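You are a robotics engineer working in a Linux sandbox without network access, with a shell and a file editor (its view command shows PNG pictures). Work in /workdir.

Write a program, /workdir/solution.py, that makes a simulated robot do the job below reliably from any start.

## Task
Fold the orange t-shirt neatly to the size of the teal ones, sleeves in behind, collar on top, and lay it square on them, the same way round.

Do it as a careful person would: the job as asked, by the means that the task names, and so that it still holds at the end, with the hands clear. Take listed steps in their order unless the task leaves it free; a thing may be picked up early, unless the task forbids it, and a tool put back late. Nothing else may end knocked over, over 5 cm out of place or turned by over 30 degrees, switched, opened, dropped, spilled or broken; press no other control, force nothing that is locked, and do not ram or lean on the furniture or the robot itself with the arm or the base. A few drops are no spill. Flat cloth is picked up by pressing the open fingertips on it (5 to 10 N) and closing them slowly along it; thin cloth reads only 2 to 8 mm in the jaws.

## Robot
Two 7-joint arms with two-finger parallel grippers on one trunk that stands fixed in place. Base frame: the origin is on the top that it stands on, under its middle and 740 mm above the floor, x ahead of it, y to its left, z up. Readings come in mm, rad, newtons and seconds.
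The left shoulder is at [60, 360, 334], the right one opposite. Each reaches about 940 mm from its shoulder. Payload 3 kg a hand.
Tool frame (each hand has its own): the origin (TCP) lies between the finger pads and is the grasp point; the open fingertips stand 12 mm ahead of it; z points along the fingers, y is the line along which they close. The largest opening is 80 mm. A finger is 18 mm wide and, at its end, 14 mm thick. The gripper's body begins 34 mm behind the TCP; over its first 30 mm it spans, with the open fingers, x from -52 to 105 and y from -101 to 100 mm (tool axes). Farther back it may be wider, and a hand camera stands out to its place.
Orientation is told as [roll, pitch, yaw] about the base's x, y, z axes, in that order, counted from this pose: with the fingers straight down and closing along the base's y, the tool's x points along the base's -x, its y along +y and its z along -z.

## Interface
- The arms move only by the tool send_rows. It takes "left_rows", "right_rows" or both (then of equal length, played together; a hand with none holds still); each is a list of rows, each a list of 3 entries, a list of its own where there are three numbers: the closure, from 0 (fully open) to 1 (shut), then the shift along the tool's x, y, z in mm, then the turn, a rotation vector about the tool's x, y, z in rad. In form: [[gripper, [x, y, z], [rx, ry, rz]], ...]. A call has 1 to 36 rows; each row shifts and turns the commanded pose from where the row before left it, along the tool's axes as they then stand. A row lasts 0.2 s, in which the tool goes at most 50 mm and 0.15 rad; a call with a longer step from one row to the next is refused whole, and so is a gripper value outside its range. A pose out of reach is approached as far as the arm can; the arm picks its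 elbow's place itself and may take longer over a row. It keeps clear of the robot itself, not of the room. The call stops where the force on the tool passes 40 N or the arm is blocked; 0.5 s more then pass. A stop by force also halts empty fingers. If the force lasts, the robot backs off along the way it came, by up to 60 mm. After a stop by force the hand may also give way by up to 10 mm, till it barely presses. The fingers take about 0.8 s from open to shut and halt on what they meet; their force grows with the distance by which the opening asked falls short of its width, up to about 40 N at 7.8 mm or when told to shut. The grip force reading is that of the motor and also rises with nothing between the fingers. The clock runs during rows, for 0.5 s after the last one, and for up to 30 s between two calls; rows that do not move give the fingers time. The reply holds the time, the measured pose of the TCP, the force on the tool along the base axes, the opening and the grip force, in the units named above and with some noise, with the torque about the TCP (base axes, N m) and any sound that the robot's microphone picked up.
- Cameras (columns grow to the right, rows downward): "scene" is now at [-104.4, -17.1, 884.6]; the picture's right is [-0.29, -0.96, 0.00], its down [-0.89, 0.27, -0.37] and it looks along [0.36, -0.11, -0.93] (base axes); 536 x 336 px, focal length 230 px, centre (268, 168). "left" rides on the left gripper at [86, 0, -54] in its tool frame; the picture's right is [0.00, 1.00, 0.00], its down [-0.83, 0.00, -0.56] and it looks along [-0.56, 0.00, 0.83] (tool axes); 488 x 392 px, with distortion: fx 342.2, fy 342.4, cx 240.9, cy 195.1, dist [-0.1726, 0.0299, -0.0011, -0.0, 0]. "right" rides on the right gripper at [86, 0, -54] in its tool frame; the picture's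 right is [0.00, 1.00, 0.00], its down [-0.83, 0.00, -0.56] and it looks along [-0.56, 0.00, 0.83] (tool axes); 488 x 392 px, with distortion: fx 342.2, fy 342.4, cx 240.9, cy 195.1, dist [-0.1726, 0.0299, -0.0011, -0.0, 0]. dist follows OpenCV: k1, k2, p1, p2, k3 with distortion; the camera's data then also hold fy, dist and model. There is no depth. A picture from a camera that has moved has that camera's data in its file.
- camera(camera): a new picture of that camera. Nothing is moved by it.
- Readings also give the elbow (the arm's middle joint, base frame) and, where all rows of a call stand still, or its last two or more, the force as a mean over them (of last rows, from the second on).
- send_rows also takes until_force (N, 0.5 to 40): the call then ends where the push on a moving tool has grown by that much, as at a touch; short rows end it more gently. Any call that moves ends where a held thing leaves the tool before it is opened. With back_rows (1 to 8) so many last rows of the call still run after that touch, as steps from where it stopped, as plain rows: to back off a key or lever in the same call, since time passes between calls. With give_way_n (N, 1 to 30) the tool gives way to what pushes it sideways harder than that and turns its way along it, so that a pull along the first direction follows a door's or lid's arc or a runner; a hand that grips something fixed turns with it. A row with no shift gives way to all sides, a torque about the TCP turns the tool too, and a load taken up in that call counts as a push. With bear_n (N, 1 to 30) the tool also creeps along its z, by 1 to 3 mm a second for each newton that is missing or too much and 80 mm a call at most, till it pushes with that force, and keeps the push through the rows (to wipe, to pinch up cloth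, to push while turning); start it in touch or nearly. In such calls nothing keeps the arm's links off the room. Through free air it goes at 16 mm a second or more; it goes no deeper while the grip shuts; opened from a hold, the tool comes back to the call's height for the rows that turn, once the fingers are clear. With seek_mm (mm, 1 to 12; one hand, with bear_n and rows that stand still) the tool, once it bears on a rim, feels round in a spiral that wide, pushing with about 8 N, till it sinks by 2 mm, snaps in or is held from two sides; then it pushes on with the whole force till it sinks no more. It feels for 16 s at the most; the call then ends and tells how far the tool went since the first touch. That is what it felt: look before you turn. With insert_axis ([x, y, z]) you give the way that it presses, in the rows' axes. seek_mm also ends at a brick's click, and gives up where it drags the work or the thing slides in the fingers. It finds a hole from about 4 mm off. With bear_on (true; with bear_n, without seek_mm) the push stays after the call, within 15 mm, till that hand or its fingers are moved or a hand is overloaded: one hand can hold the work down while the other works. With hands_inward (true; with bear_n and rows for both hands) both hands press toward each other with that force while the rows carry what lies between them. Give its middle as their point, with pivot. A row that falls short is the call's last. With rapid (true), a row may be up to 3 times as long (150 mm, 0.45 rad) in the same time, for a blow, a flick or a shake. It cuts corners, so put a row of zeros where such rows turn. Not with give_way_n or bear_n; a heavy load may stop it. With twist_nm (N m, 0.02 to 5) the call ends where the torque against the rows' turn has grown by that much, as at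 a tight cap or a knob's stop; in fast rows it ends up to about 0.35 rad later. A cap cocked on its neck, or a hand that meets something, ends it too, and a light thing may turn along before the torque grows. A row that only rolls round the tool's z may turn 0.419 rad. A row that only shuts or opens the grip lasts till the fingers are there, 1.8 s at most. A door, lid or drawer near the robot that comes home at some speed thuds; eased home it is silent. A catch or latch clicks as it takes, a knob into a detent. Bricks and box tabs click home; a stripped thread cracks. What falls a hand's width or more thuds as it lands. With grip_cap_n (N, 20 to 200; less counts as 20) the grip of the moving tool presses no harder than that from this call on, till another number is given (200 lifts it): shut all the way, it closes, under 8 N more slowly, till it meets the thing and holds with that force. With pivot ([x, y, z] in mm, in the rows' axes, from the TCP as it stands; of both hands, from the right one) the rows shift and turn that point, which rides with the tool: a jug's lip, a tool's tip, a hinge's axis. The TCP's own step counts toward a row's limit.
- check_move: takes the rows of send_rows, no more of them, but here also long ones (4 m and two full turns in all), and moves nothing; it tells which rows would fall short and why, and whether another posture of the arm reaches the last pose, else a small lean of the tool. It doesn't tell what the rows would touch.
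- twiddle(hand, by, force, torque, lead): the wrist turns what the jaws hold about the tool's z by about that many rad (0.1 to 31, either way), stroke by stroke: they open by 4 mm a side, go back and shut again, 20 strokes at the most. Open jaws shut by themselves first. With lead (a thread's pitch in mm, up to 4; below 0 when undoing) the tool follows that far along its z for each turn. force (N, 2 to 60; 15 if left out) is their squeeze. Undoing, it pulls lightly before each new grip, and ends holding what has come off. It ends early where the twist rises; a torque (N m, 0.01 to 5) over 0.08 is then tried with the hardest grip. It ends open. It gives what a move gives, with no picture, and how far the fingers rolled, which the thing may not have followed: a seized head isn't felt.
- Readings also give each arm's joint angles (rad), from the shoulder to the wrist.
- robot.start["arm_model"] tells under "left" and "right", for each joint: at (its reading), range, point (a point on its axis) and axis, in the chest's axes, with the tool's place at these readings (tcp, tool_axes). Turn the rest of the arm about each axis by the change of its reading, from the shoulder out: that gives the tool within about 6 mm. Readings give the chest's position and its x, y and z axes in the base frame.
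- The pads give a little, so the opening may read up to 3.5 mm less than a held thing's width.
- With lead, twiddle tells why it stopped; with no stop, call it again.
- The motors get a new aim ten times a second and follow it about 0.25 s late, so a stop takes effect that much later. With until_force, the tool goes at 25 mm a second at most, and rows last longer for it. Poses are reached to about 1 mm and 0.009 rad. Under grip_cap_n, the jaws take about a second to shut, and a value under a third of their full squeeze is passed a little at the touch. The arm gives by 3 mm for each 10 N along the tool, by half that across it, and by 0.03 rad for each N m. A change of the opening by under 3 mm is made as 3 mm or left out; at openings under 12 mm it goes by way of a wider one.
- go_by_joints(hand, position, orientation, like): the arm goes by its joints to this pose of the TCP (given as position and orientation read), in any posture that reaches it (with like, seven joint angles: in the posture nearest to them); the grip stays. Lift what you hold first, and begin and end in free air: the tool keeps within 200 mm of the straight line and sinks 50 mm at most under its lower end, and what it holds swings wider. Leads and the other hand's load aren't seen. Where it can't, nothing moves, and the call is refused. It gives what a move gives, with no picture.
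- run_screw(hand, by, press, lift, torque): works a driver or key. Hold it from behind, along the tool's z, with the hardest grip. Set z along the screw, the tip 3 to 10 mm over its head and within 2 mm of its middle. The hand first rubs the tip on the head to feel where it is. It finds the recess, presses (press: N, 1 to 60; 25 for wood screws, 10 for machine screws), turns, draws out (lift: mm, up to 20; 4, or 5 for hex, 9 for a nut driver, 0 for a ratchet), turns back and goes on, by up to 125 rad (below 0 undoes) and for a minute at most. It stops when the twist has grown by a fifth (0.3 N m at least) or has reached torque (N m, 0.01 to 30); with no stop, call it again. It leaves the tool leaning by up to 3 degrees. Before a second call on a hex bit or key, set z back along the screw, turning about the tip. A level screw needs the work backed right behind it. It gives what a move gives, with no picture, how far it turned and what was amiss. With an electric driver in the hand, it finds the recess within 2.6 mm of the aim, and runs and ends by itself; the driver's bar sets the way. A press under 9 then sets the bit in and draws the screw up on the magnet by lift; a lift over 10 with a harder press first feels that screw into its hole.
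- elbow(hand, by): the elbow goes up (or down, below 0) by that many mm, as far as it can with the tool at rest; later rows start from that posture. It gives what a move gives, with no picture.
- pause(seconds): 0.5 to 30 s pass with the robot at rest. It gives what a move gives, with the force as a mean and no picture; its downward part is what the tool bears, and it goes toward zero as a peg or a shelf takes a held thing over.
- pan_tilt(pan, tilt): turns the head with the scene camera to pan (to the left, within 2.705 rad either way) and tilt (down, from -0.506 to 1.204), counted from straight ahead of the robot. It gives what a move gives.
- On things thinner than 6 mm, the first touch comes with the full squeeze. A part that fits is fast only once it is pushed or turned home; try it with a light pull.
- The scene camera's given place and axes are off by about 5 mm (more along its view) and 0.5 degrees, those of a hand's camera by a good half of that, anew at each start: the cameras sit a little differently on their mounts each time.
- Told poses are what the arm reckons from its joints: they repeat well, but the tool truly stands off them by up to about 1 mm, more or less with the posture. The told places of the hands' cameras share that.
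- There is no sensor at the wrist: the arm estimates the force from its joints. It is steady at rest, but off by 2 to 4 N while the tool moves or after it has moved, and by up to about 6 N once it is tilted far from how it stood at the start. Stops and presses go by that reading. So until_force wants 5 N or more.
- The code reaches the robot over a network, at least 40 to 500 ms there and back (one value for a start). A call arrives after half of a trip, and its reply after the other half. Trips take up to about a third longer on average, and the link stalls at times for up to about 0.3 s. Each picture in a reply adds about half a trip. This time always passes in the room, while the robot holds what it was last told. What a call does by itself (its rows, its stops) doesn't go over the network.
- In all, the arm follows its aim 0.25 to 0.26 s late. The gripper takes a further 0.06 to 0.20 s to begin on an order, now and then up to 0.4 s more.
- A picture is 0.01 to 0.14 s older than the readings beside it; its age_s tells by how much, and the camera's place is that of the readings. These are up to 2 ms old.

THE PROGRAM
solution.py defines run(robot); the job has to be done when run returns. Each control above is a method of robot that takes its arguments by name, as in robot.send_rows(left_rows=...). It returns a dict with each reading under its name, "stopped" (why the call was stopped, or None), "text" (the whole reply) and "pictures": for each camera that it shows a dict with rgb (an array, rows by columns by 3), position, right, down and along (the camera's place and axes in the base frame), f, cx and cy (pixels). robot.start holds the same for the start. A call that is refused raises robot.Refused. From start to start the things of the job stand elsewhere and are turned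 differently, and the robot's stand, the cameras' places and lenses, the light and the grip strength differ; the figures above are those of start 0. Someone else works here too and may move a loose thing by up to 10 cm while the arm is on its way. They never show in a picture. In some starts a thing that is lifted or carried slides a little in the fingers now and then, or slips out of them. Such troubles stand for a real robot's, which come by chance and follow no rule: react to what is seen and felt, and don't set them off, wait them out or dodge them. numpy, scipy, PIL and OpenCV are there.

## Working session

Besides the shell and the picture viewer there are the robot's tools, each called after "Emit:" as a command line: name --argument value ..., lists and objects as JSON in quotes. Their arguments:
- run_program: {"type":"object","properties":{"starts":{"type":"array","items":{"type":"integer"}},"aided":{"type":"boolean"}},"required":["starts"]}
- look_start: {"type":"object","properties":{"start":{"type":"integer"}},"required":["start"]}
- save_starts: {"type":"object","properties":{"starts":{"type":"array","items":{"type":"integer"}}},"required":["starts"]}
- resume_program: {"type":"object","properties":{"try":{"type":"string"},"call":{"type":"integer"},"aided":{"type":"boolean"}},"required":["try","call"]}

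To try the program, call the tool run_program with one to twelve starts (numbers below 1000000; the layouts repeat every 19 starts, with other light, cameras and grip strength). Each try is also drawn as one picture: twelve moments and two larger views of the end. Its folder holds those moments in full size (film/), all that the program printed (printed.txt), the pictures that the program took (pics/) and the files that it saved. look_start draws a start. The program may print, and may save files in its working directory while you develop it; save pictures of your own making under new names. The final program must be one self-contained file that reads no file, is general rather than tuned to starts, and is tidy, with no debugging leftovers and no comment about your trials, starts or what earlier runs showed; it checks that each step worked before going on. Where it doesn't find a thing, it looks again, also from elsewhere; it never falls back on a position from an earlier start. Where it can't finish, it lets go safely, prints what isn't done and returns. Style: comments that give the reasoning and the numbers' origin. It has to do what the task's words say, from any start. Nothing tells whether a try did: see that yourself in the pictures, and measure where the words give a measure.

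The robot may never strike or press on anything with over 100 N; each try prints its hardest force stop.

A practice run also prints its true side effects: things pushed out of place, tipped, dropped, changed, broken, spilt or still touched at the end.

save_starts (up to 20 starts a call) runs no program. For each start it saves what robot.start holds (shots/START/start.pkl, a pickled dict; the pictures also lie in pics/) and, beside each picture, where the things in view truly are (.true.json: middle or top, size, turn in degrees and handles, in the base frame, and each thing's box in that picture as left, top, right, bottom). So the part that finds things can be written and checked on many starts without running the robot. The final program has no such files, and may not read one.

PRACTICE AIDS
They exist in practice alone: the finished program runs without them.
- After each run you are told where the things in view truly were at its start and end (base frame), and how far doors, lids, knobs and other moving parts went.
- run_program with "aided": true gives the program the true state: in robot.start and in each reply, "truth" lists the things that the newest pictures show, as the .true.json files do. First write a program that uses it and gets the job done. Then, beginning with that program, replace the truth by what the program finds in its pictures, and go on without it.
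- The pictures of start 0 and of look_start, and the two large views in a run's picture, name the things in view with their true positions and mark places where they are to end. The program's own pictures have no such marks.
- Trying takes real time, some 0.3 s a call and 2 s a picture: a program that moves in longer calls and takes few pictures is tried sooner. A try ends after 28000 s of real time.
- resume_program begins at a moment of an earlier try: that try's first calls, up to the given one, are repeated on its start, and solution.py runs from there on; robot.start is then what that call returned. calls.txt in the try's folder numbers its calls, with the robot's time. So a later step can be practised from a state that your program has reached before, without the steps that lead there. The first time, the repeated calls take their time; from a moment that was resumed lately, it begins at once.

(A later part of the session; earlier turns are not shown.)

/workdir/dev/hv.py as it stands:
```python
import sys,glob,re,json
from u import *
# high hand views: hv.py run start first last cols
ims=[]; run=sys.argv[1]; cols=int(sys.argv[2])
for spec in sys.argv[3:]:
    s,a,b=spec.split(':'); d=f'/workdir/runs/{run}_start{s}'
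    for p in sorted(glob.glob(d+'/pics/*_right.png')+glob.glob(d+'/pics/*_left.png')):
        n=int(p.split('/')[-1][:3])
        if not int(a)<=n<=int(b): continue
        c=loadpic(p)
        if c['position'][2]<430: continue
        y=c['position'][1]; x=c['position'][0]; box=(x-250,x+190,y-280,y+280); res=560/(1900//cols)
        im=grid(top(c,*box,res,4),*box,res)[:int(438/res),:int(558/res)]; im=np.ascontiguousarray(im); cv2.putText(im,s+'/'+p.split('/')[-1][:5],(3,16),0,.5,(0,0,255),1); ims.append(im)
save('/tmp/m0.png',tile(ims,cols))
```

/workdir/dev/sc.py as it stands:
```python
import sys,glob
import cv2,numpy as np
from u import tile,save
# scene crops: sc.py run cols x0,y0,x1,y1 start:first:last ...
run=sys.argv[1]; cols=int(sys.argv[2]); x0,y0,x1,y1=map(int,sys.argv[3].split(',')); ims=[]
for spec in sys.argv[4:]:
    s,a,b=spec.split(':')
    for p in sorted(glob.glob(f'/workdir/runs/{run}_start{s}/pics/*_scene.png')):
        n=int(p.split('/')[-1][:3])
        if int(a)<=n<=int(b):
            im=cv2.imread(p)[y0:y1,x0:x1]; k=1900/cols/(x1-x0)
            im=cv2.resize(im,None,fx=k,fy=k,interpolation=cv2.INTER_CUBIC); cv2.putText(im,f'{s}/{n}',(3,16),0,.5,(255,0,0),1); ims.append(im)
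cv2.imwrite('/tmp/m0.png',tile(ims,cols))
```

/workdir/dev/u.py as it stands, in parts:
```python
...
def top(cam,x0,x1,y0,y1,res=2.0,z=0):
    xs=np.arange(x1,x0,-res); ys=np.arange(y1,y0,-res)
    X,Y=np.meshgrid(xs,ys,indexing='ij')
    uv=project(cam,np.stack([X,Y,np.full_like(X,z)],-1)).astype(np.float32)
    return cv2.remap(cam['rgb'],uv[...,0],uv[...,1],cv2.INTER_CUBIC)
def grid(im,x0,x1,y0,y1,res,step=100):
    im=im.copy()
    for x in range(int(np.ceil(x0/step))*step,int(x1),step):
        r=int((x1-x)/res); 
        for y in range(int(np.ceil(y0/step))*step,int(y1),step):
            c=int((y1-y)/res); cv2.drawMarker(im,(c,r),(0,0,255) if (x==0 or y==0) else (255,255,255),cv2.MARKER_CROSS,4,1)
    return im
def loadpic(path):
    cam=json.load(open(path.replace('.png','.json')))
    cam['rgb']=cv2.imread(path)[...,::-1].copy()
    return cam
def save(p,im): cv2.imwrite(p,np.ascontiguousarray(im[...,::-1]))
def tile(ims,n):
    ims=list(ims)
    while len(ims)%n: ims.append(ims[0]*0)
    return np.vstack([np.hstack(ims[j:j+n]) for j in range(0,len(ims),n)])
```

View /tmp/m0.png

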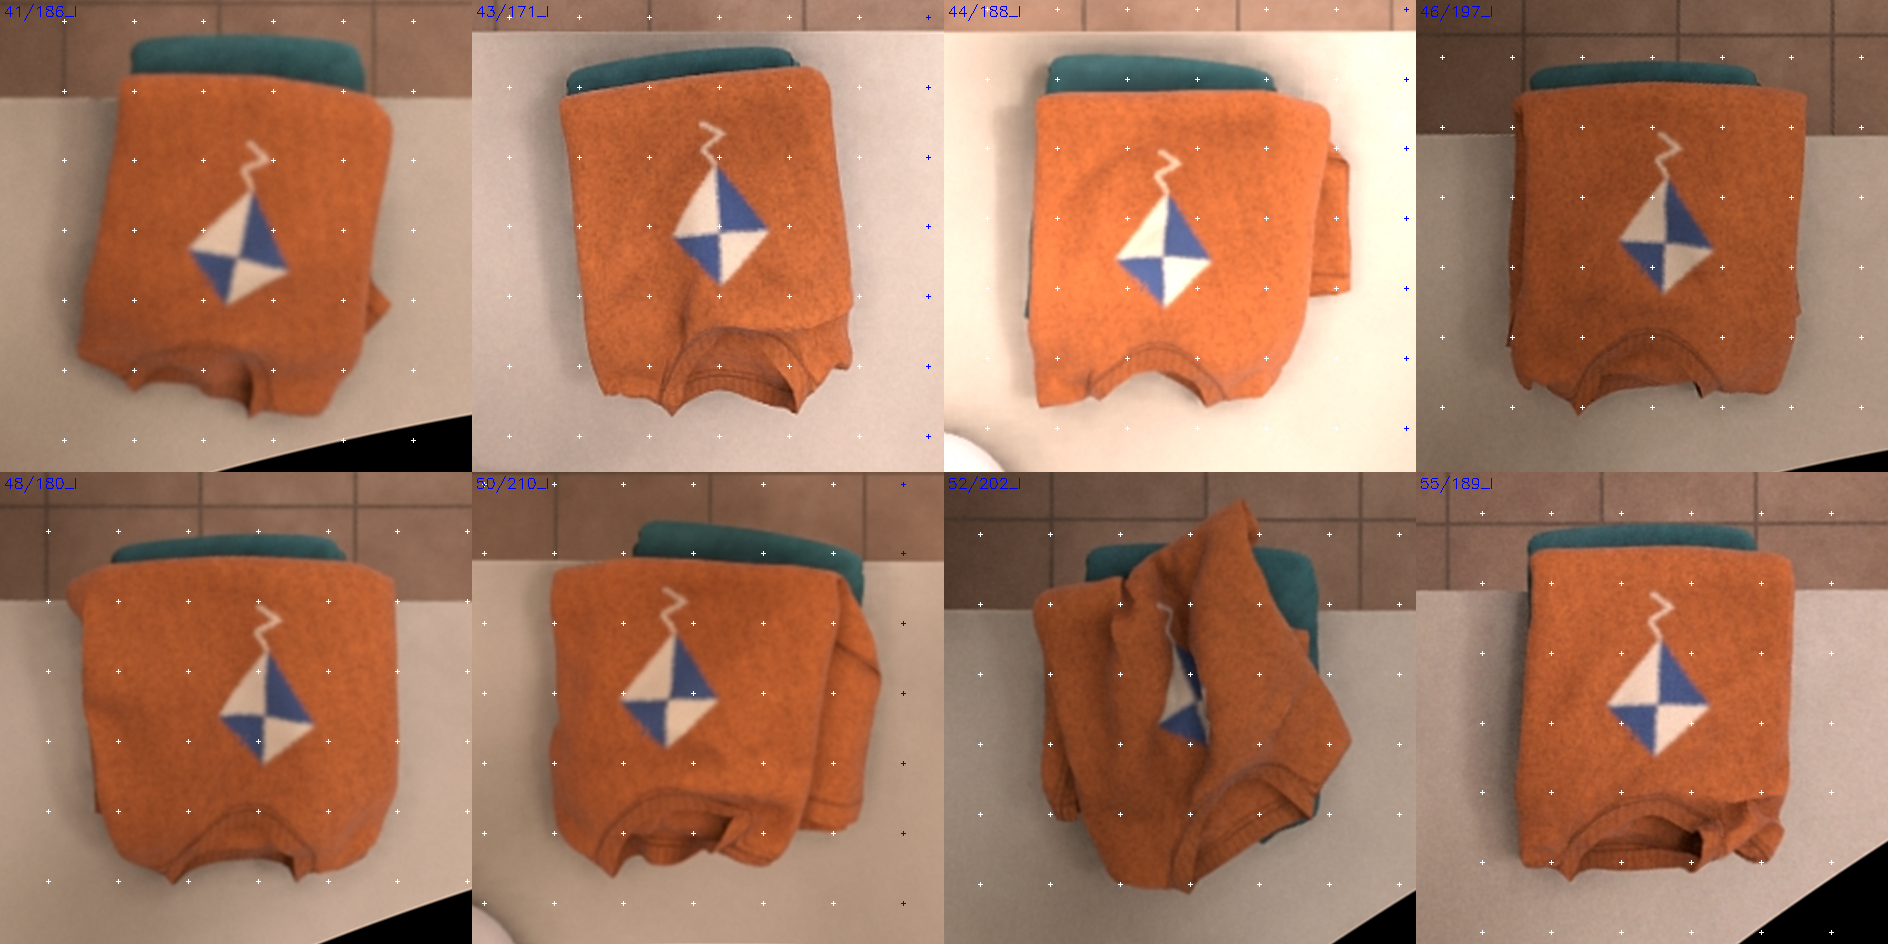

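```bash
cd /workdir/dev; grep -E "^(===|crease|sleeve|strip)" /tmp/l2.txt | sed 's/\([0-9]\)\.[0-9]*/\1/g' | tr '\n' ';' | sed 's/===/\n===/g'; grep -E "^(crease|sleeve|strip|lower)" ../runs/062_start41/log.txt | sed 's/\([0-9]\)\.[0-9]*/\1/g' | tr '\n' ';'; python hv.py 062 4 41:147:147 43:133:133 44:143:143 46:159:159 48:139:139 50:167:167 52:162:162 55:141:141
```

```text
=== 43;sleeve -1 206 [ 332 -300 ];crease -1 [100 100];crease -1 [98 90];sleeve 1 240 [326 146];crease 1 [94 96];crease 1 [94 89];strip -105 106;
=== 44;sleeve -1 197 [ 282 -248];crease -1 [106 106];crease -1 [95 90];sleeve 1 202 [250 150];crease 1 [106 108];crease 1 [95 90 ];strip -114 94;
=== 46;sleeve -1 181 [ 321 -279];crease -1 [112 110];crease -1 [97 91];sleeve 1 238 [323 143];crease 1 [90 96];crease 1 [99 91];strip -103 102;
=== 48;sleeve -1 194 [ 284 -262];crease -1 [108 105];crease -1 [96 91];sleeve 1 239 [276 173];crease 1 [93 93 ];strip -111 116;
=== 50;sleeve -1 196 [ 172  -229];crease -1 [96 99];crease -1 [96 91];sleeve 1 240 [228 203 ];crease 1 [ 98 103];crease 1 [94 93];strip -115 108;
=== 52;sleeve -1 196 [ 240 -224 ];crease -1 [106 102];crease -1 [96 91];sleeve 1 240 [217 211];crease 1 [101 100];crease 1 [94 93];strip -111 107;
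=== 53;sleeve -1 193 [ 224 -239 ];crease -1 [108 104];crease -1 [98 91];sleeve 1 242 [233 195];crease 1 [98 98];crease 1 [95 91];strip -116 102;
=== 55;sleeve -1 178 [ 292 -233];crease -1 [112 109];crease -1 [99 91];sleeve 1 214 [256  155];crease 1 [107 107];crease 1 [93 92];strip -105 97;sleeve -1 181 [ 322 -274];crease -1 [109 107];crease -1 [97 91];sleeve 1 240 [315 146];crease 1 [104 102 ];crease 1 [94 90];strip -101 99;lower half 33 [-68  83];
```

View /tmp/m0.png

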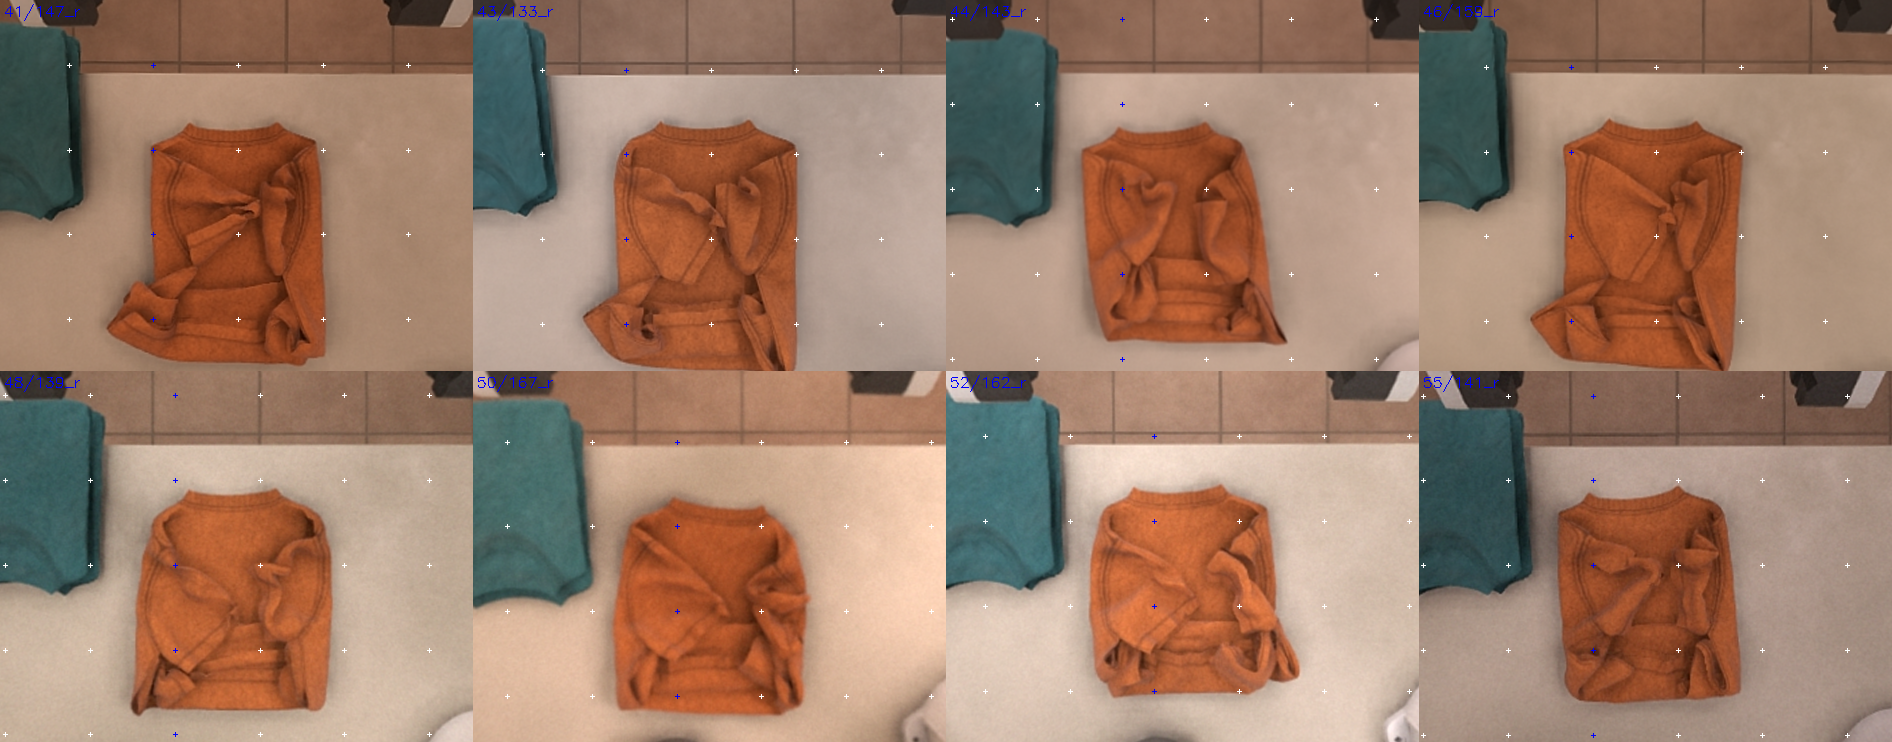

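```bash
cd /workdir/dev; grep -E "^(===|collar)" /tmp/l2.txt | sed 's/(None, None)//; s/\(\.[0-9][0-9]\)[0-9]*/\1/g' | tr '\n' ';' | sed 's/===/\n===/g'; echo; grep -A75 "== flat" ../runs/062_start48/log.txt | grep -v teal | cut -c1-170; ls ../runs/062_start48/pics | grep png | tr '\n' ' '
```

```text
=== 43;collar [440.70  -92.24] 0.01 1.47 ;collar [440.33 -94.24] 1.11e-16 1.31 ;collar [440.35 -94.24] 1.11e-16 1.35 ;collar [440.70 -92.24] 1.11e-16 1.29 ;
=== 44;collar [380.01 -42.17] 0.07 2.03 ;collar [380.19 -42.17] 0.07 1.96 ;collar [380.15 -42.17] 0.05 1.88 ;collar [380.03  -42.17] 0.05 1.97 ;
=== 46;collar [437.54 -99.49] -0.01 1.55 ;collar [437.48       -99.49] -0.03 1.22 ;collar [436.74 -97.49] -0.01 1.09 ;collar [437.30 -97.49] -0.01 1.07 ;
=== 48;collar [393.68 -65.43] 0.01 3.40 ;collar [392.84 -65.43] 1.11e-16 3.12 ;collar [392.72 -65.43] 0.01 2.98 ;collar [392.72 -65.43] 0.01 3.04 ;
=== 50;collar [327.86 -47.95] -0.09 2.76 ;collar [329.15 -47.95] -0.09 3.34 ;collar [328.36 -49.95] -0.09 2.68 ;collar [328.12 -49.95] -0.09 2.81 ;
=== 52;collar [345.39 -24.13] 0.03 3.16 ;collar [344.85 -24.13] 0.03 2.66 ;collar [344.00 -24.13] 0.03 2.16 ;collar [343.62 -24.13] 0.03 2.12 ;
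=== 53;collar [341.03 -48.96] -0.01 2.30 ;collar [340.64 -48.96] -0.01 1.89 ;collar [340.72 -48.96] -0.01 1.88 ;
=== 55;collar [391.62 -46.83] 0.07 1.05 ;collar [392.77 -48.83] 0.07 0.78 ;collar [392.82 -46.83] 0.07 0.96 ;collar [392.41 -46.83] 0.07 0.97 ;
== flat
jump t=103.5 r=712 l [440 481 320] F-0 g35.9 u-143 q[-0.3 -0.5 -0.   2.5 -0.   1.1 -0.8] 
jump t=107.0 r=717 r [373 -75 440] F-0 g35.9 u-34 q[ 0.8 -0.1 -0.2  1.9  0.3  1.9  0.6] 
pic right [[178, -193, 46], [186, 39, 42], [288, 171, 3], [324, -243, 16]] [386.0, -63.0, 2.0] 0.59 64.0
collar [393.68615385 -65.43093763] 0.019997333973150636 3.4014553289847425 (None, None)
sleeve -1 194.9706727711446 [ 284.09848105 -262.63235409]
jump t=110.2 r=721 r [ 440 -480  320] F-0 g35.9 u-143 q[-0.3 -0.5 -0.   2.5 -0.   1.1 -0.8] 
jump t=113.8 r=725 l [ 284 -249  130] F2 g35.9 u49 q[ 1.2  0.5  0.   1.8 -0.   0.8  1.3] 
pic left [[178, -193, 46], [186, 39, 42], [288, 171, 3], [324, -243, 16]] [386.0, -63.0, 2.0] 0.59 64.0
send t=115.6 r=730 l [ 283 -249   15] F-0 g40.0 u69 q[ 1.2  0.8  0.   1.8 -0.   0.6  1.3] 
send t=117.1 r=739 l [ 284 -249    4] F7 g40.0 u72 q[ 1.2  0.8  0.   1.8 -0.   0.6  1.3] 
send t=119.0 r=758 l [ 284 -237    4] F5 g3.7 u72 q[ 1.2  0.8  0.   1.8 -0.   0.5  1.2] 
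send t=121.5 r=783 l [ 281 -115   31] F1 g3.7 u204 q[ 0.1  0.8  0.8  2.5  0.1 -0.1  0.8] 
jump t=123.5 r=811 r [ 400 -347  400] F0 g35.9 u-93 q[ 0.  -0.3  0.   2.1  0.   1.9  0. ] 
pic right [[165, -138, 22], [187, 37, 41], [287, 171, 3], [320, -108, 35]] [386.0, -64.0, 2.0] 0.49 73.0
crease -1 [108.92156908 105.54737744]
send t=124.9 r=833 l [287 -87  30] F-1 g3.7 u210 q[ 0.   0.8  0.9  2.5  0.  -0.   0.7] 
pic right [[166, -122, 23], [186, 37, 41], [287, 171, 3], [326, -81, 34]] [386.0, -64.0, 2.0] 0.47 72.0
crease -1 [96.89711394 91.59730057]
send t=126.7 r=857 l [287 -72  40] F-1 g63.6 u202 q[-0.1  0.7  0.9  2.6  0.  -0.   0.7] 
send t=128.6 r=865 l [287 -57 130] F-1 g63.6 u40 q[ 0.3  0.2  0.7  2.5 -0.2  0.5  1.2] 
jump t=132.3 r=869 l [440 480 320] F-1 g63.6 u-143 q[-0.3 -0.5 -0.   2.5 -0.   1.1 -0.8] 
jump t=134.6 r=872 r [373 -74 440] F-1 g35.9 u-34 q[ 0.8 -0.1 -0.2  1.9  0.3  1.9  0.6] 
pic right [[166, -128, 23], [186, 37, 41], [287, 171, 3], [314, -66, 17]] [386.0, -64.0, 2.0] 0.48 73.0
collar [392.84615385 -65.43093763] 1.1102230246251565e-16 3.1204799345475727 (None, None)
sleeve 1 239.42140662036144 [276.98602683 173.99046899]
jump t=137.5 r=876 r [277 160 130] F2 g35.9 u29 q[ 1.2  0.3  0.   2.2 -0.   0.6  1.2] 
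pic right [[166, -128, 23], [186, 37, 41], [287, 171, 3], [314, -66, 17]] [386.0, -64.0, 2.0] 0.48 73.0
send t=139.3 r=879 r [277 160  15] F3 g40.0 u59 q[ 1.2  0.6  0.   2.1 -0.   0.4  1.2] 
send t=140.8 r=888 r [277 160   3] F8 g40.0 u61 q[ 1.2  0.6  0.   2.1 -0.   0.4  1.2] 
send t=147.6 r=939 r [277 147   3] F6 g3.7 u60 q[ 1.2  0.6  0.   2.2 -0.   0.4  1.2] 
send t=150.5 r=964 r [277 -63  36] F-0 g3.7 u88 q[ 0.1  0.3  0.7  2.7  1.5  0.4 -0.6] 
jump t=152.9 r=985 l [368 215 400] F0 g63.6 u-95 q[ 0.4 -0.3 -0.1  2.2  0.2  1.8  0.3] 
pic left [[166, -127, 23], [188, -9, 30], [290, -67, 41], [313, -66, 17]] [385.0, -63.0, 2.0] 0.34 79.0
crease 1 [93.37820223 93.8667358 ]
send t=154.5 r=1000 r [277 -78  46] F-0 g63.6 u65 q[ 0.1  0.2  0.7  2.7  1.5  0.4 -0.6] 
send t=156.4 r=1012 r [278 -93 136] F2 g63.6 u-120 q[ 0.  -0.4  1.   2.9  0.6  0.6  0.5] 
jump t=158.8 r=1015 l [440 480 319] F0 g63.6 u-143 q[-0.3 -0.5 -0.   2.5 -0.   1.1 -0.8] 
jump t=161.7 r=1018 r [373 -74 440] F-0 g63.6 u-33 q[ 0.8 -0.1 -0.2  1.9  0.3  1.9  0.6] 
pic right [[166, -133, 22], [187, 3, 31], [257, -71, 14], [303, -86, 22]] [385.0, -63.0, 2.0] 0.36 72.0
collar [392.72307692 -65.43093763] 0.019997333973150636 2.98733966305436 (None, None)
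strip -111.07851060951448 116.83529534612167
== sleeves
pile [ 2.8158e+02  4.8663e+02 -6.0000e-02] goal [381.   172.57   0.  ] 214.0 177.0
route 1135 [('left', 3, 0.45, 90, [292.03, 397.24, 0.29]), ('left', 3, 0.45, 227, [324.79, 172.57, -0.0]), ('right', 0, 0.45, 56, [381.0, 172.57, -0.0])]
jump t=165.3 r=1022 r [ 440 -480  320] F0 g63.6 u-143 q[-0.3 -0.5 -0.   2.5 -0.   1.1 -0.8] 
jump t=167.7 r=1025 l [288 620 120] F1 g63.6 u-8 q[-1.1  0.   0.1  2.6  0.3  0.9  0.3] 
send t=169.3 r=1027 l [288 620   5] F0 g79.5 u42 q[-1.1  0.4  0.2  2.6  0.3  0.6  0.3] 
send t=172.0 r=1032 l [262 495   5] F-2 g79.5 u21 q[-1.2  0.3  0.5  2.9  1.   0.4  0.1] 
send t=173.7 r=1034 l [255 518 125] F-1 g79.5 u-33 q[-1.3 -0.2  0.4  2.9  0.5  1.   0.6] 
jump t=176.4 r=1036 l [395 414 400] F-0 g79.5 u-92 q[-0.2 -0.3 -0.   2.1  0.   1.9 -0. ] 
pic left [[166, -133, 22], [187, 3, 31], [257, -71, 14], [303, -86, 22]] [385.0, -63.0, 2.0] 0.36 72.0
pile [2.9020e+02 3.9502e+02 3.4000e-01] goal [381.   172.57   0.  ] 214.0 177.0
route 769 [('left', 3, 0.45, 228, [334.21, 171.53, 0.04]), ('right', 0, 0.45, 47, [381.0, 172.57, -0.0])]
jump t=180.9 r=1042 l [273 532 120] F1 g79.5 u-71 q[-0.5 -0.2 -0.4  2.9  0.4  0.8 -2.4] 
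send t=182.6 r=1044 l [274 531   5] F0 g79.5 u70 q[-0.4  0.3 -0.3  2.8  1.1  0.6 -3.1] 
send t=186.9 r=1051 l [359 275   5] F0 g79.5 u82 q[ 0.   0.3  0.2  2.8  1.6  0.4 -2.9] 
send t=188.6 r=1053 l [358 299 124] F0 g79.5 u-71 q[-0.1 -0.2  0.1  2.9  0.6  0.8 -2. ] 
jump t=192.6 r=1056 l [439 172 400] F-1 g79.5 u-24 q[ 0.3 -0.   0.1  1.9  0.2  1.8  0.4] 
pic left [[166, -133, 22], [187, 3, 31], [257, -71, 14], [303, -86, 22]] [385.0, -63.0, 2.0] 0.36 72.0
pile [3.2581e+02 1.7143e+02 8.0000e-02] goal [381.   172.57   0.  ] 214.0 179.0
route 301 [('right', 0, 0.45, 55, [380.87, 174.78, 0.04])]
jump t=195.3 r=1060 l [440 480 320] F-0 g79.5 u-143 q[-0.3 -0.5 -0.   2.5 -0.   1.1 -0.8] 
jump t=200.0 r=1066 r [174 143 120] F1 g63.6 u-53 q[ 2.1  0.3 -0.6  2.4 -0.6  0.5 -1.2] 
000_left.png 000_right.png 000_scene.png 006_left.png 010_right.png 011_scene.png 012_right.png 014_right.png 017_right.png 018_right.png 023_right.png 030_left.png 034_left.png 048_right.png 054_left.png 069_right.png 074_left.png 082_right.png 084_right.png 090_right.png 093_right.png 101_left.png 107_right.png 117_left.png 125_left.png 136_left.png 139_right.png 143_left.png 158_scene.png 161_scene.png 164_scene.png 170_right.png 180_left.png 187_left.png 195_left.png 202_left.png 212_left.png 220_left.png 221_left.png 
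```

```bash
cd /workdir/dev; cat > tv.py <<'E'
import sys,glob
from u import *
# top views: tv.py run cols x0,x1,y0,y1 z start:n:n:... 
run=sys.argv[1]; cols=int(sys.argv[2]); box=tuple(map(float,sys.argv[3].split(','))); z=float(sys.argv[4]); ims=[]
for spec in sys.argv[5:]:
    s,*nn=spec.split(':')
    for n in nn:
        for p in glob.glob(f'/workdir/runs/{run}_start{s}/pics/{int(n):03d}_*.png'):
            c=loadpic(p); res=(box[3]-box[2])/(1900//cols)
            im=np.ascontiguousarray(grid(top(c,*box,res,z),*box,res,50)); cv2.putText(im,s+'/'+p.split('/')[-1][:5],(3,16),0,.5,(0,0,255),1); ims.append(im)
save('/tmp/m0.png',tile(ims,cols))
E
python tv.py 062 3 100,430,-330,200 4 48:69:82:84:90:101:107
```

```text
(no output)
```

View /tmp/m0.png

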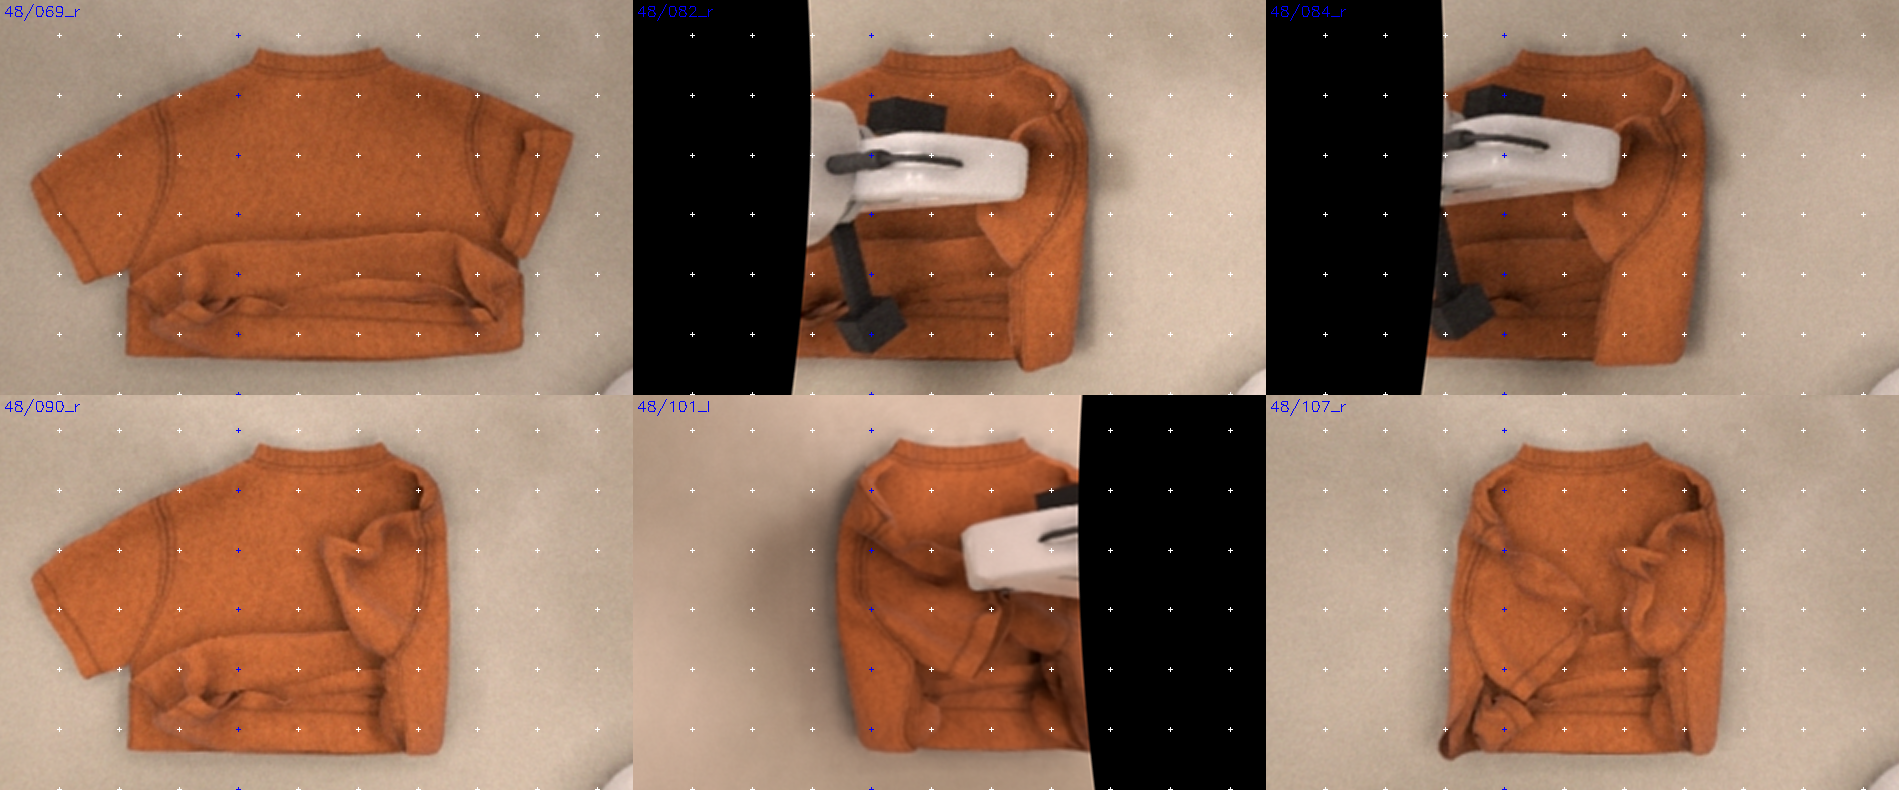

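```bash
cd /workdir/dev; for s in 41 43 44 46 48 50 52 55; do echo "$s $(grep -A40 '== beside' ../runs/062_start$s/log.txt | grep -E '^send' | grep ' 50[01]\]\| 49[0-9]\]' | head -1 | cut -c1-170)"; done; python sc.py 062 6 110,0,290,170 41:165:168 43:150:153 44:162:170 46:176:179 48:158:161 50:184:192 52:181:184 55:158:161
```

```text
41 send t=280.0 r=1626 l [329 -26 500] F0 g4.6 u-177 q[ 0.1 -0.6  0.6  2.1  0.6  1.3 -1. ] r [ 328 -156  500] F1 g8.1 u-199 q[ 0.6 -0.8 -0.1  2.4  0.2  1.4 -1. ] 
43 send t=247.6 r=1313 l [336 -27 501] F0 g5.5 u-167 q[ 0.1 -0.5  0.6  2.1  0.6  1.3 -1. ] r [ 336 -157  500] F-1 g5.2 u-193 q[ 0.6 -0.8 -0.1  2.4  0.2  1.4 -1. ] 
44 send t=251.4 r=1307 l [274  23 500] F-0 g6.0 u11 q[-1.5  0.8  2.6  2.3 -0.3  1.3 -0.3] r [ 274 -107  500] F1 g4.8 u-193 q[ 0.7 -0.9  0.   2.4  0.3  1.4 -0.9] 
46 send t=317.0 r=1469 l [337 -33 500] F1 g4.7 u-163 q[ 0.2 -0.5  0.6  2.1  0.5  1.3 -1. ] r [ 337 -162  500] F-2 g5.4 u-199 q[ 0.6 -0.8 -0.1  2.4  0.2  1.4 -1.1] 
48 send t=251.1 r=1317 l [284   0 500] F-1 g4.4 u-241 q[-0.1 -0.8  0.6  2.2  0.7  1.5 -1.1] r [ 284 -130  501] F-1 g5.2 u-203 q[ 0.7 -0.9 -0.   2.4  0.3  1.4 -0.9] 
50 send t=315.4 r=1547 l [220  15 500] F-1 g4.2 u47 q[-1.3  0.9  2.7  2.4 -0.3  1.3 -0.1] r [ 219 -115  500] F0 g5.5 u-201 q[ 0.8 -1.   0.   2.5  0.3  1.4 -0.8] 
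52 send t=311.8 r=1412 l [231  41 500] F0 g4.7 u28 q[-1.4  0.9  2.7  2.4 -0.3  1.3 -0.2] r [230 -90 500] F0 g6.2 u-187 q[ 0.8 -0.9  0.   2.5  0.3  1.4 -0.8] 
55 send t=246.1 r=1313 l [279  18 500] F-0 g5.1 u4 q[-1.5  0.8  2.6  2.3 -0.2  1.2 -0.3] r [ 280 -111  500] F-2 g7.0 u-194 q[ 0.7 -0.9  0.   2.4  0.3  1.4 -0.9] 
```

View /tmp/m0.png

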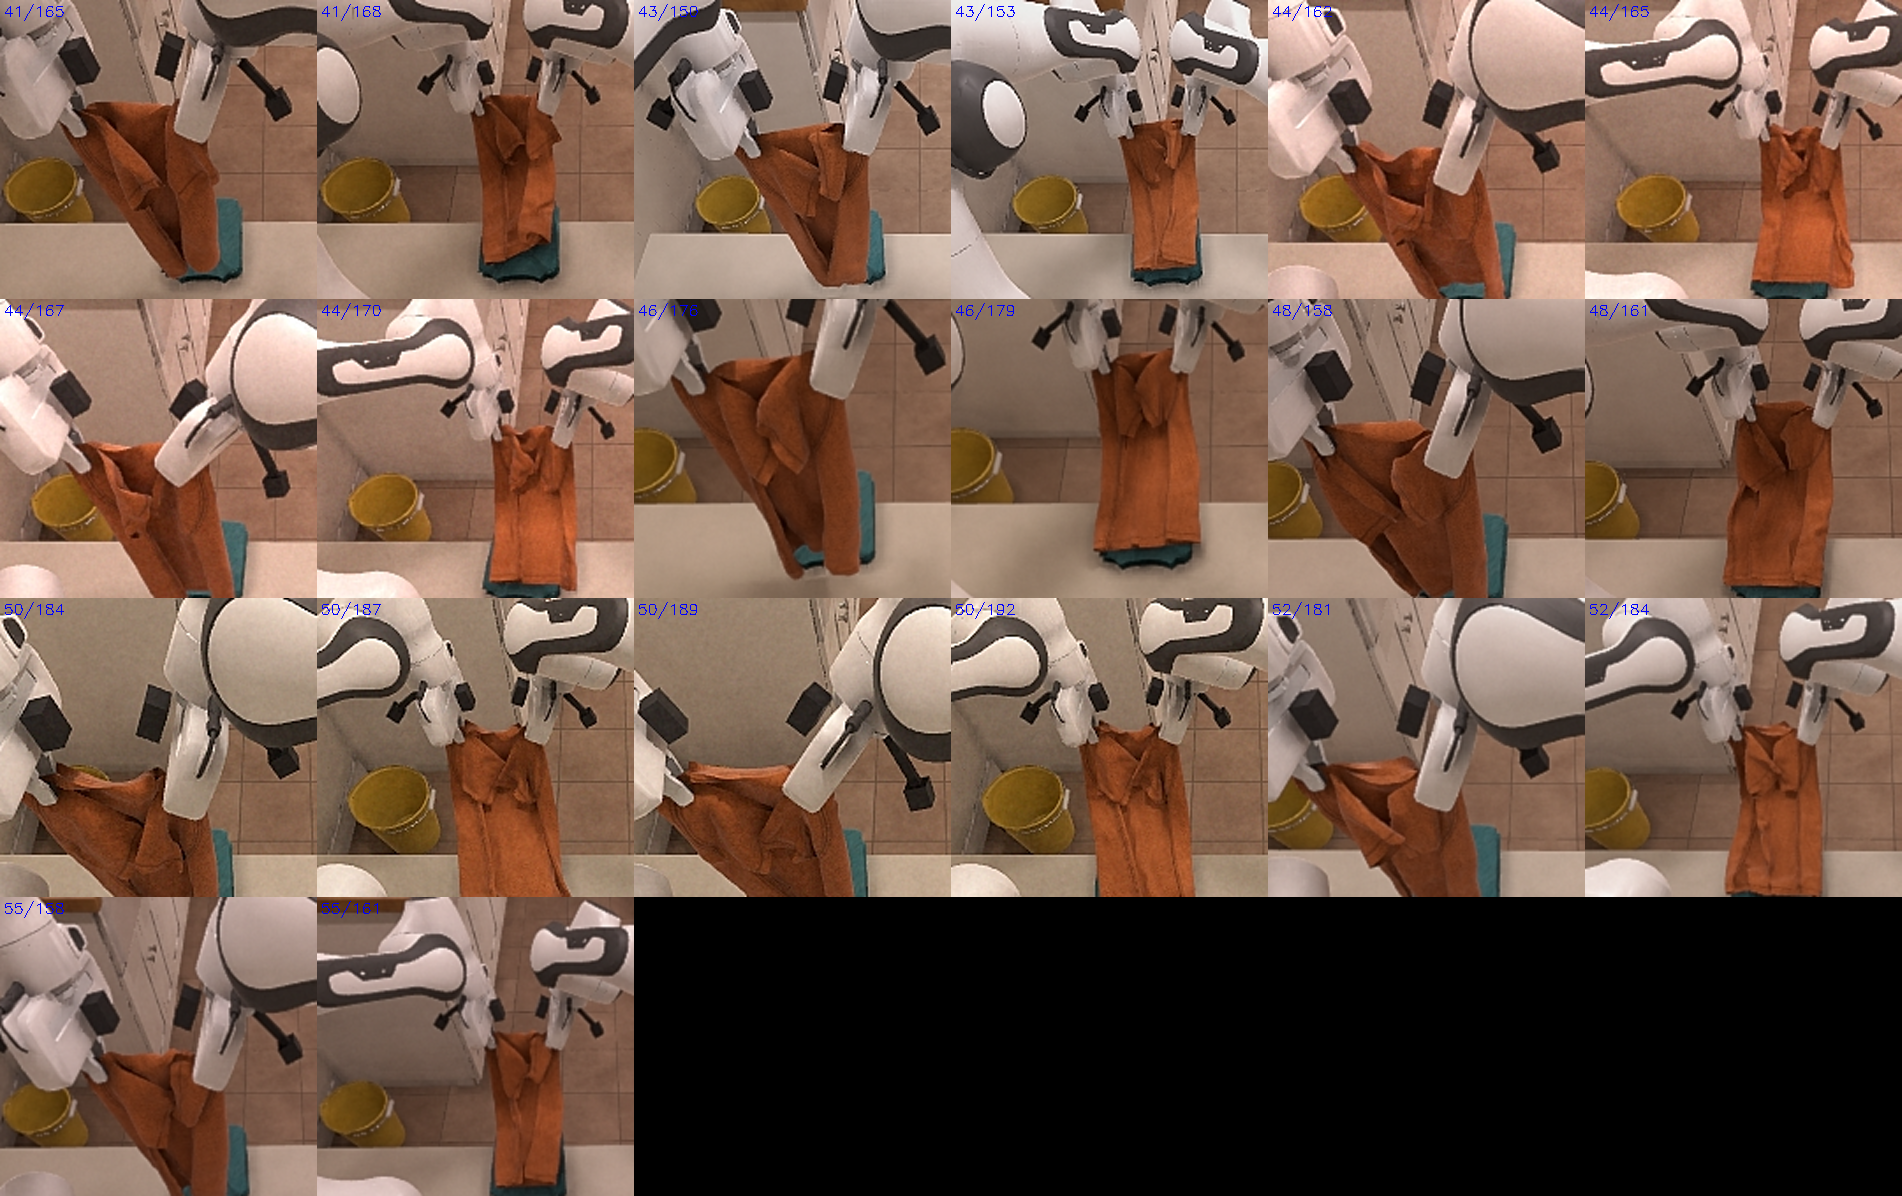

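```bash
cd /workdir/dev; grep -A32 "^lower half" ../runs/062_start52/log.txt | grep -v teal | cut -c1-250; python tv.py 062 4 180,520,30,370 45 52:193 50:202 55:170 43:162 44:179 46:188 48:170 41:177; python - <<'E'
import pickle
s=pickle.load(open('/workdir/shots/0/start.pkl','rb'))
for h in('left','right'): print(h,[np if 0 else j['range'] for j in s['arm_model'][h]['joints']] if 'joints' in s['arm_model'][h] else s['arm_model'][h])
E
```

```text
lower half 42.764439681091915 [-105.01283916   97.02264536]
send t=323.9 r=1537 l [355 264 146] F1 g4.7 u-29 q[-1.6  1.4  1.6  2.7 -1.   1.4 -0.5] r [356 134 147] F1 g6.2 u56 q[ 0.8  0.3  0.1  2.2  0.9  0.7 -1.3] 
send t=326.1 r=1573 l [263 264  68] F2 g4.7 u-38 q[-1.7  1.3  1.3  2.8 -1.1  1.4 -0.5] r [263 134  69] F2 g6.2 u66 q[ 0.9  0.4  0.3  2.3  1.4  0.1 -1.7] 
pic scene [[250, 131, 53], [258, 291, 56], [307, 205, 53], [288, 183, 70]] [290.0, 205.0, 75.0] 0.26 87.0
send t=332.3 r=1648 l [263 264  68] F3 g23.8 u-38 q[-1.7  1.3  1.3  2.8 -1.1  1.4 -0.5] r [263 134  69] F2 g24.2 u66 q[ 0.9  0.4  0.3  2.3  1.4  0.1 -1.7] 
send t=335.1 r=1683 l [227 263  60] F12 g23.4 u-7 q[-1.6  0.5  1.4  3.  -0.5  0.7 -1. ] r [223 135  59] F1 g24.2 u70 q[ 0.9  0.4  0.4  2.3  1.6  0.  -1.9] 
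send t=336.7 r=1699 l [222 288 167] F2 g23.8 u-104 q[-2.   0.8  1.9  2.9 -0.3  1.4 -1. ] r [222 109 168] F-2 g24.2 u-4 q[ 1.   0.   0.3  2.6  1.   0.2 -1.2] 
jump t=340.8 r=1707 l [440 480 320] F1 g23.8 u-143 q[-0.3 -0.5 -0.   2.5  0.   1.1 -0.8] 
REFUSED go_by_joints right [450. 199. 410.] it found no way there; nothing moved
pic right [[243, 129, 47], [248, 298, 53], [296, 205, 53], [276, 181, 70]] [243.0, 209.0, 70.0] 0.29 82.0
edges [ 29. -15.  39.  19.] (array([327.17834395, 220.60509554]), array([0.98984105, 0.1421784 ]))
== folded
pile [338.04 199.06   0.  ] goal [ 8.5310e+01  5.8435e+02 -3.3000e-01] 214.0 180.0
route 1057 [('left', 1, 0.45, 343, [337.48, 542.23, 0.0]), ('left', 2, 0.45, 256, [85.31, 584.35, -0.33])]
jump t=345.4 r=1713 r [ 440 -479  320] F0 g24.2 u-143 q[-0.3 -0.5 -0.   2.5 -0.   1.1 -0.8] 
jump t=348.6 r=1719 l [338  64 120] F2 g23.8 u15 q[ 1.   0.1 -0.1  2.4 -0.3  0.9 -0.4] 
send t=350.4 r=1721 l [338  65   6] F0 g80.0 u62 q[ 1.   0.5 -0.1  2.4 -0.3  0.7 -0.3] 
send t=356.5 r=1803 l [338 441   6] F1 g80.0 u92 q[ 0.9  0.5 -1.   2.8 -1.5  0.  -0.2] 
send t=358.2 r=1817 l [338 416  28] F1 g80.0 u44 q[ 0.8  0.3 -0.9  2.9 -1.3  0.3 -0.3] stopped in row 3 (left hand): the arm was blocked (arm near the robot's body); the command
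jump t=361.4 r=1839 l [425 600 400] F1 g80.0 u-1 q[-0.4  0.  -0.2  1.8  0.   1.9 -0. ] 
pic left [[337, 478, 46], [246, 642, 51], [310, 551, 48], [304, 537, 77]] [224.0, 511.0, 43.0] 0.29 112.0
pile [3.3096e+02 5.5337e+02 3.5000e-01] goal [ 8.5310e+01  5.8435e+02 -3.3000e-01] 241.0 221.0
route 737 [('left', 2, 0.45, 175, [155.9, 557.36, -0.4]), ('left', 2, 0.45, 76, [85.31, 584.35, -0.33])]
jump t=364.0 r=1844 l [486 577 120] F1 g80.0 u90 q[-0.4  0.4 -0.   2.1 -0.   1.1 -0.1] 
send t=365.9 r=1847 l [485 577   5] F1 g80.0 u154 q[-0.4  0.6 -0.   2.1 -0.   0.9 -0.1] 
send t=369.2 r=1883 l [312 488  10] F0 g80.0 u70 q[-0.3  0.3 -0.1  2.8 -0.5  0.5 -0.1] stopped in row 13 (left hand): the force on the tool passed its limit at 40 N (the reading
send t=371.0 r=1895 l [334 480 130] F0 g80.0 u-51 q[-0.3 -0.1 -0.   2.8 -0.3  0.9 -0.3] 
left {'at': [0.24784, 0.34278, 0.07819, 1.77483, -0.03002, 1.02398, 0.33894], 'range': [[-2.86234, 2.86234], [-1.72788, 1.72788], [-2.86234, 2.86234], [0.10472, 3.03687], [-2.86234, 2.86234], [-0.57596, 3.12414], [-3.64774, 2.07694]], 'point': [[60.0, 360.0, 0.0], [60.0, 360.0, 0.0], [163.0, 334.0, 297.7], [236.5, 308.7, 270.0], [587.4, 188.3, 141.2], [587.4, 188.3, 141.2], [670.6, 159.1, 34.3]], 'axis': [[0.0, 0.0, -1.0], [0.2452, 0.9695, 0.0], [-0.3259, 0.0824, -0.9418], [0.3158, 0.9485, -0.0262], [-0.8066, 0.2829, 0.519], [0.3306, 0.9438, -0.0005], [-0.0009, 0.0009, 1.0]], 'slides': [False, False, False, False, False, False, False], 'tcp': [670.7, 159.0, -65.7], 'tool_axes': [[-1.0, -0.0019, -0.0009], [-0.0019, 1.0, -0.0009], [0.0009, -0.0009, -1.0]]}
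right {'at': [0.07051, -0.02548, 0.04311, 2.04396, 0.00087, 1.12294, 0.11345], 'range': [[-2.86234, 2.86234], [-1.72788, 1.72788], [-2.86234, 2.86234], [0.10472, 3.03687], [-2.86234, 2.86234], [-0.57596, 3.12414], [-3.64774, 2.07694]], 'point': [[60.0, -360.0, 0.0], [60.0, -360.0, 0.0], [52.0, -360.6, 315.9], [133.9, -351.2, 318.0], [513.3, -308.0, 226.1], [513.3, -308.0, 226.1], [600.8, -298.1, 119.1]], 'axis': [[0.0, 0.0, 1.0], [-0.0704, 0.9975, 0.0], [-0.0254, -0.0018, 0.9997], [-0.1134, 0.9936, -0.0011], [0.8957, 0.1017, -0.433], [-0.113, 0.9936, -0.0003], [0.0001, -0.0003, -1.0]], 'slides': [False, False, False, False, False, False, False], 'tcp': [600.8, -298.2, 19.1], 'tool_axes': [[-1.0, 0.0003, -0.0001], [0.0003, 1.0, -0.0003], [0.0001, -0.0003, -1.0]]}
```

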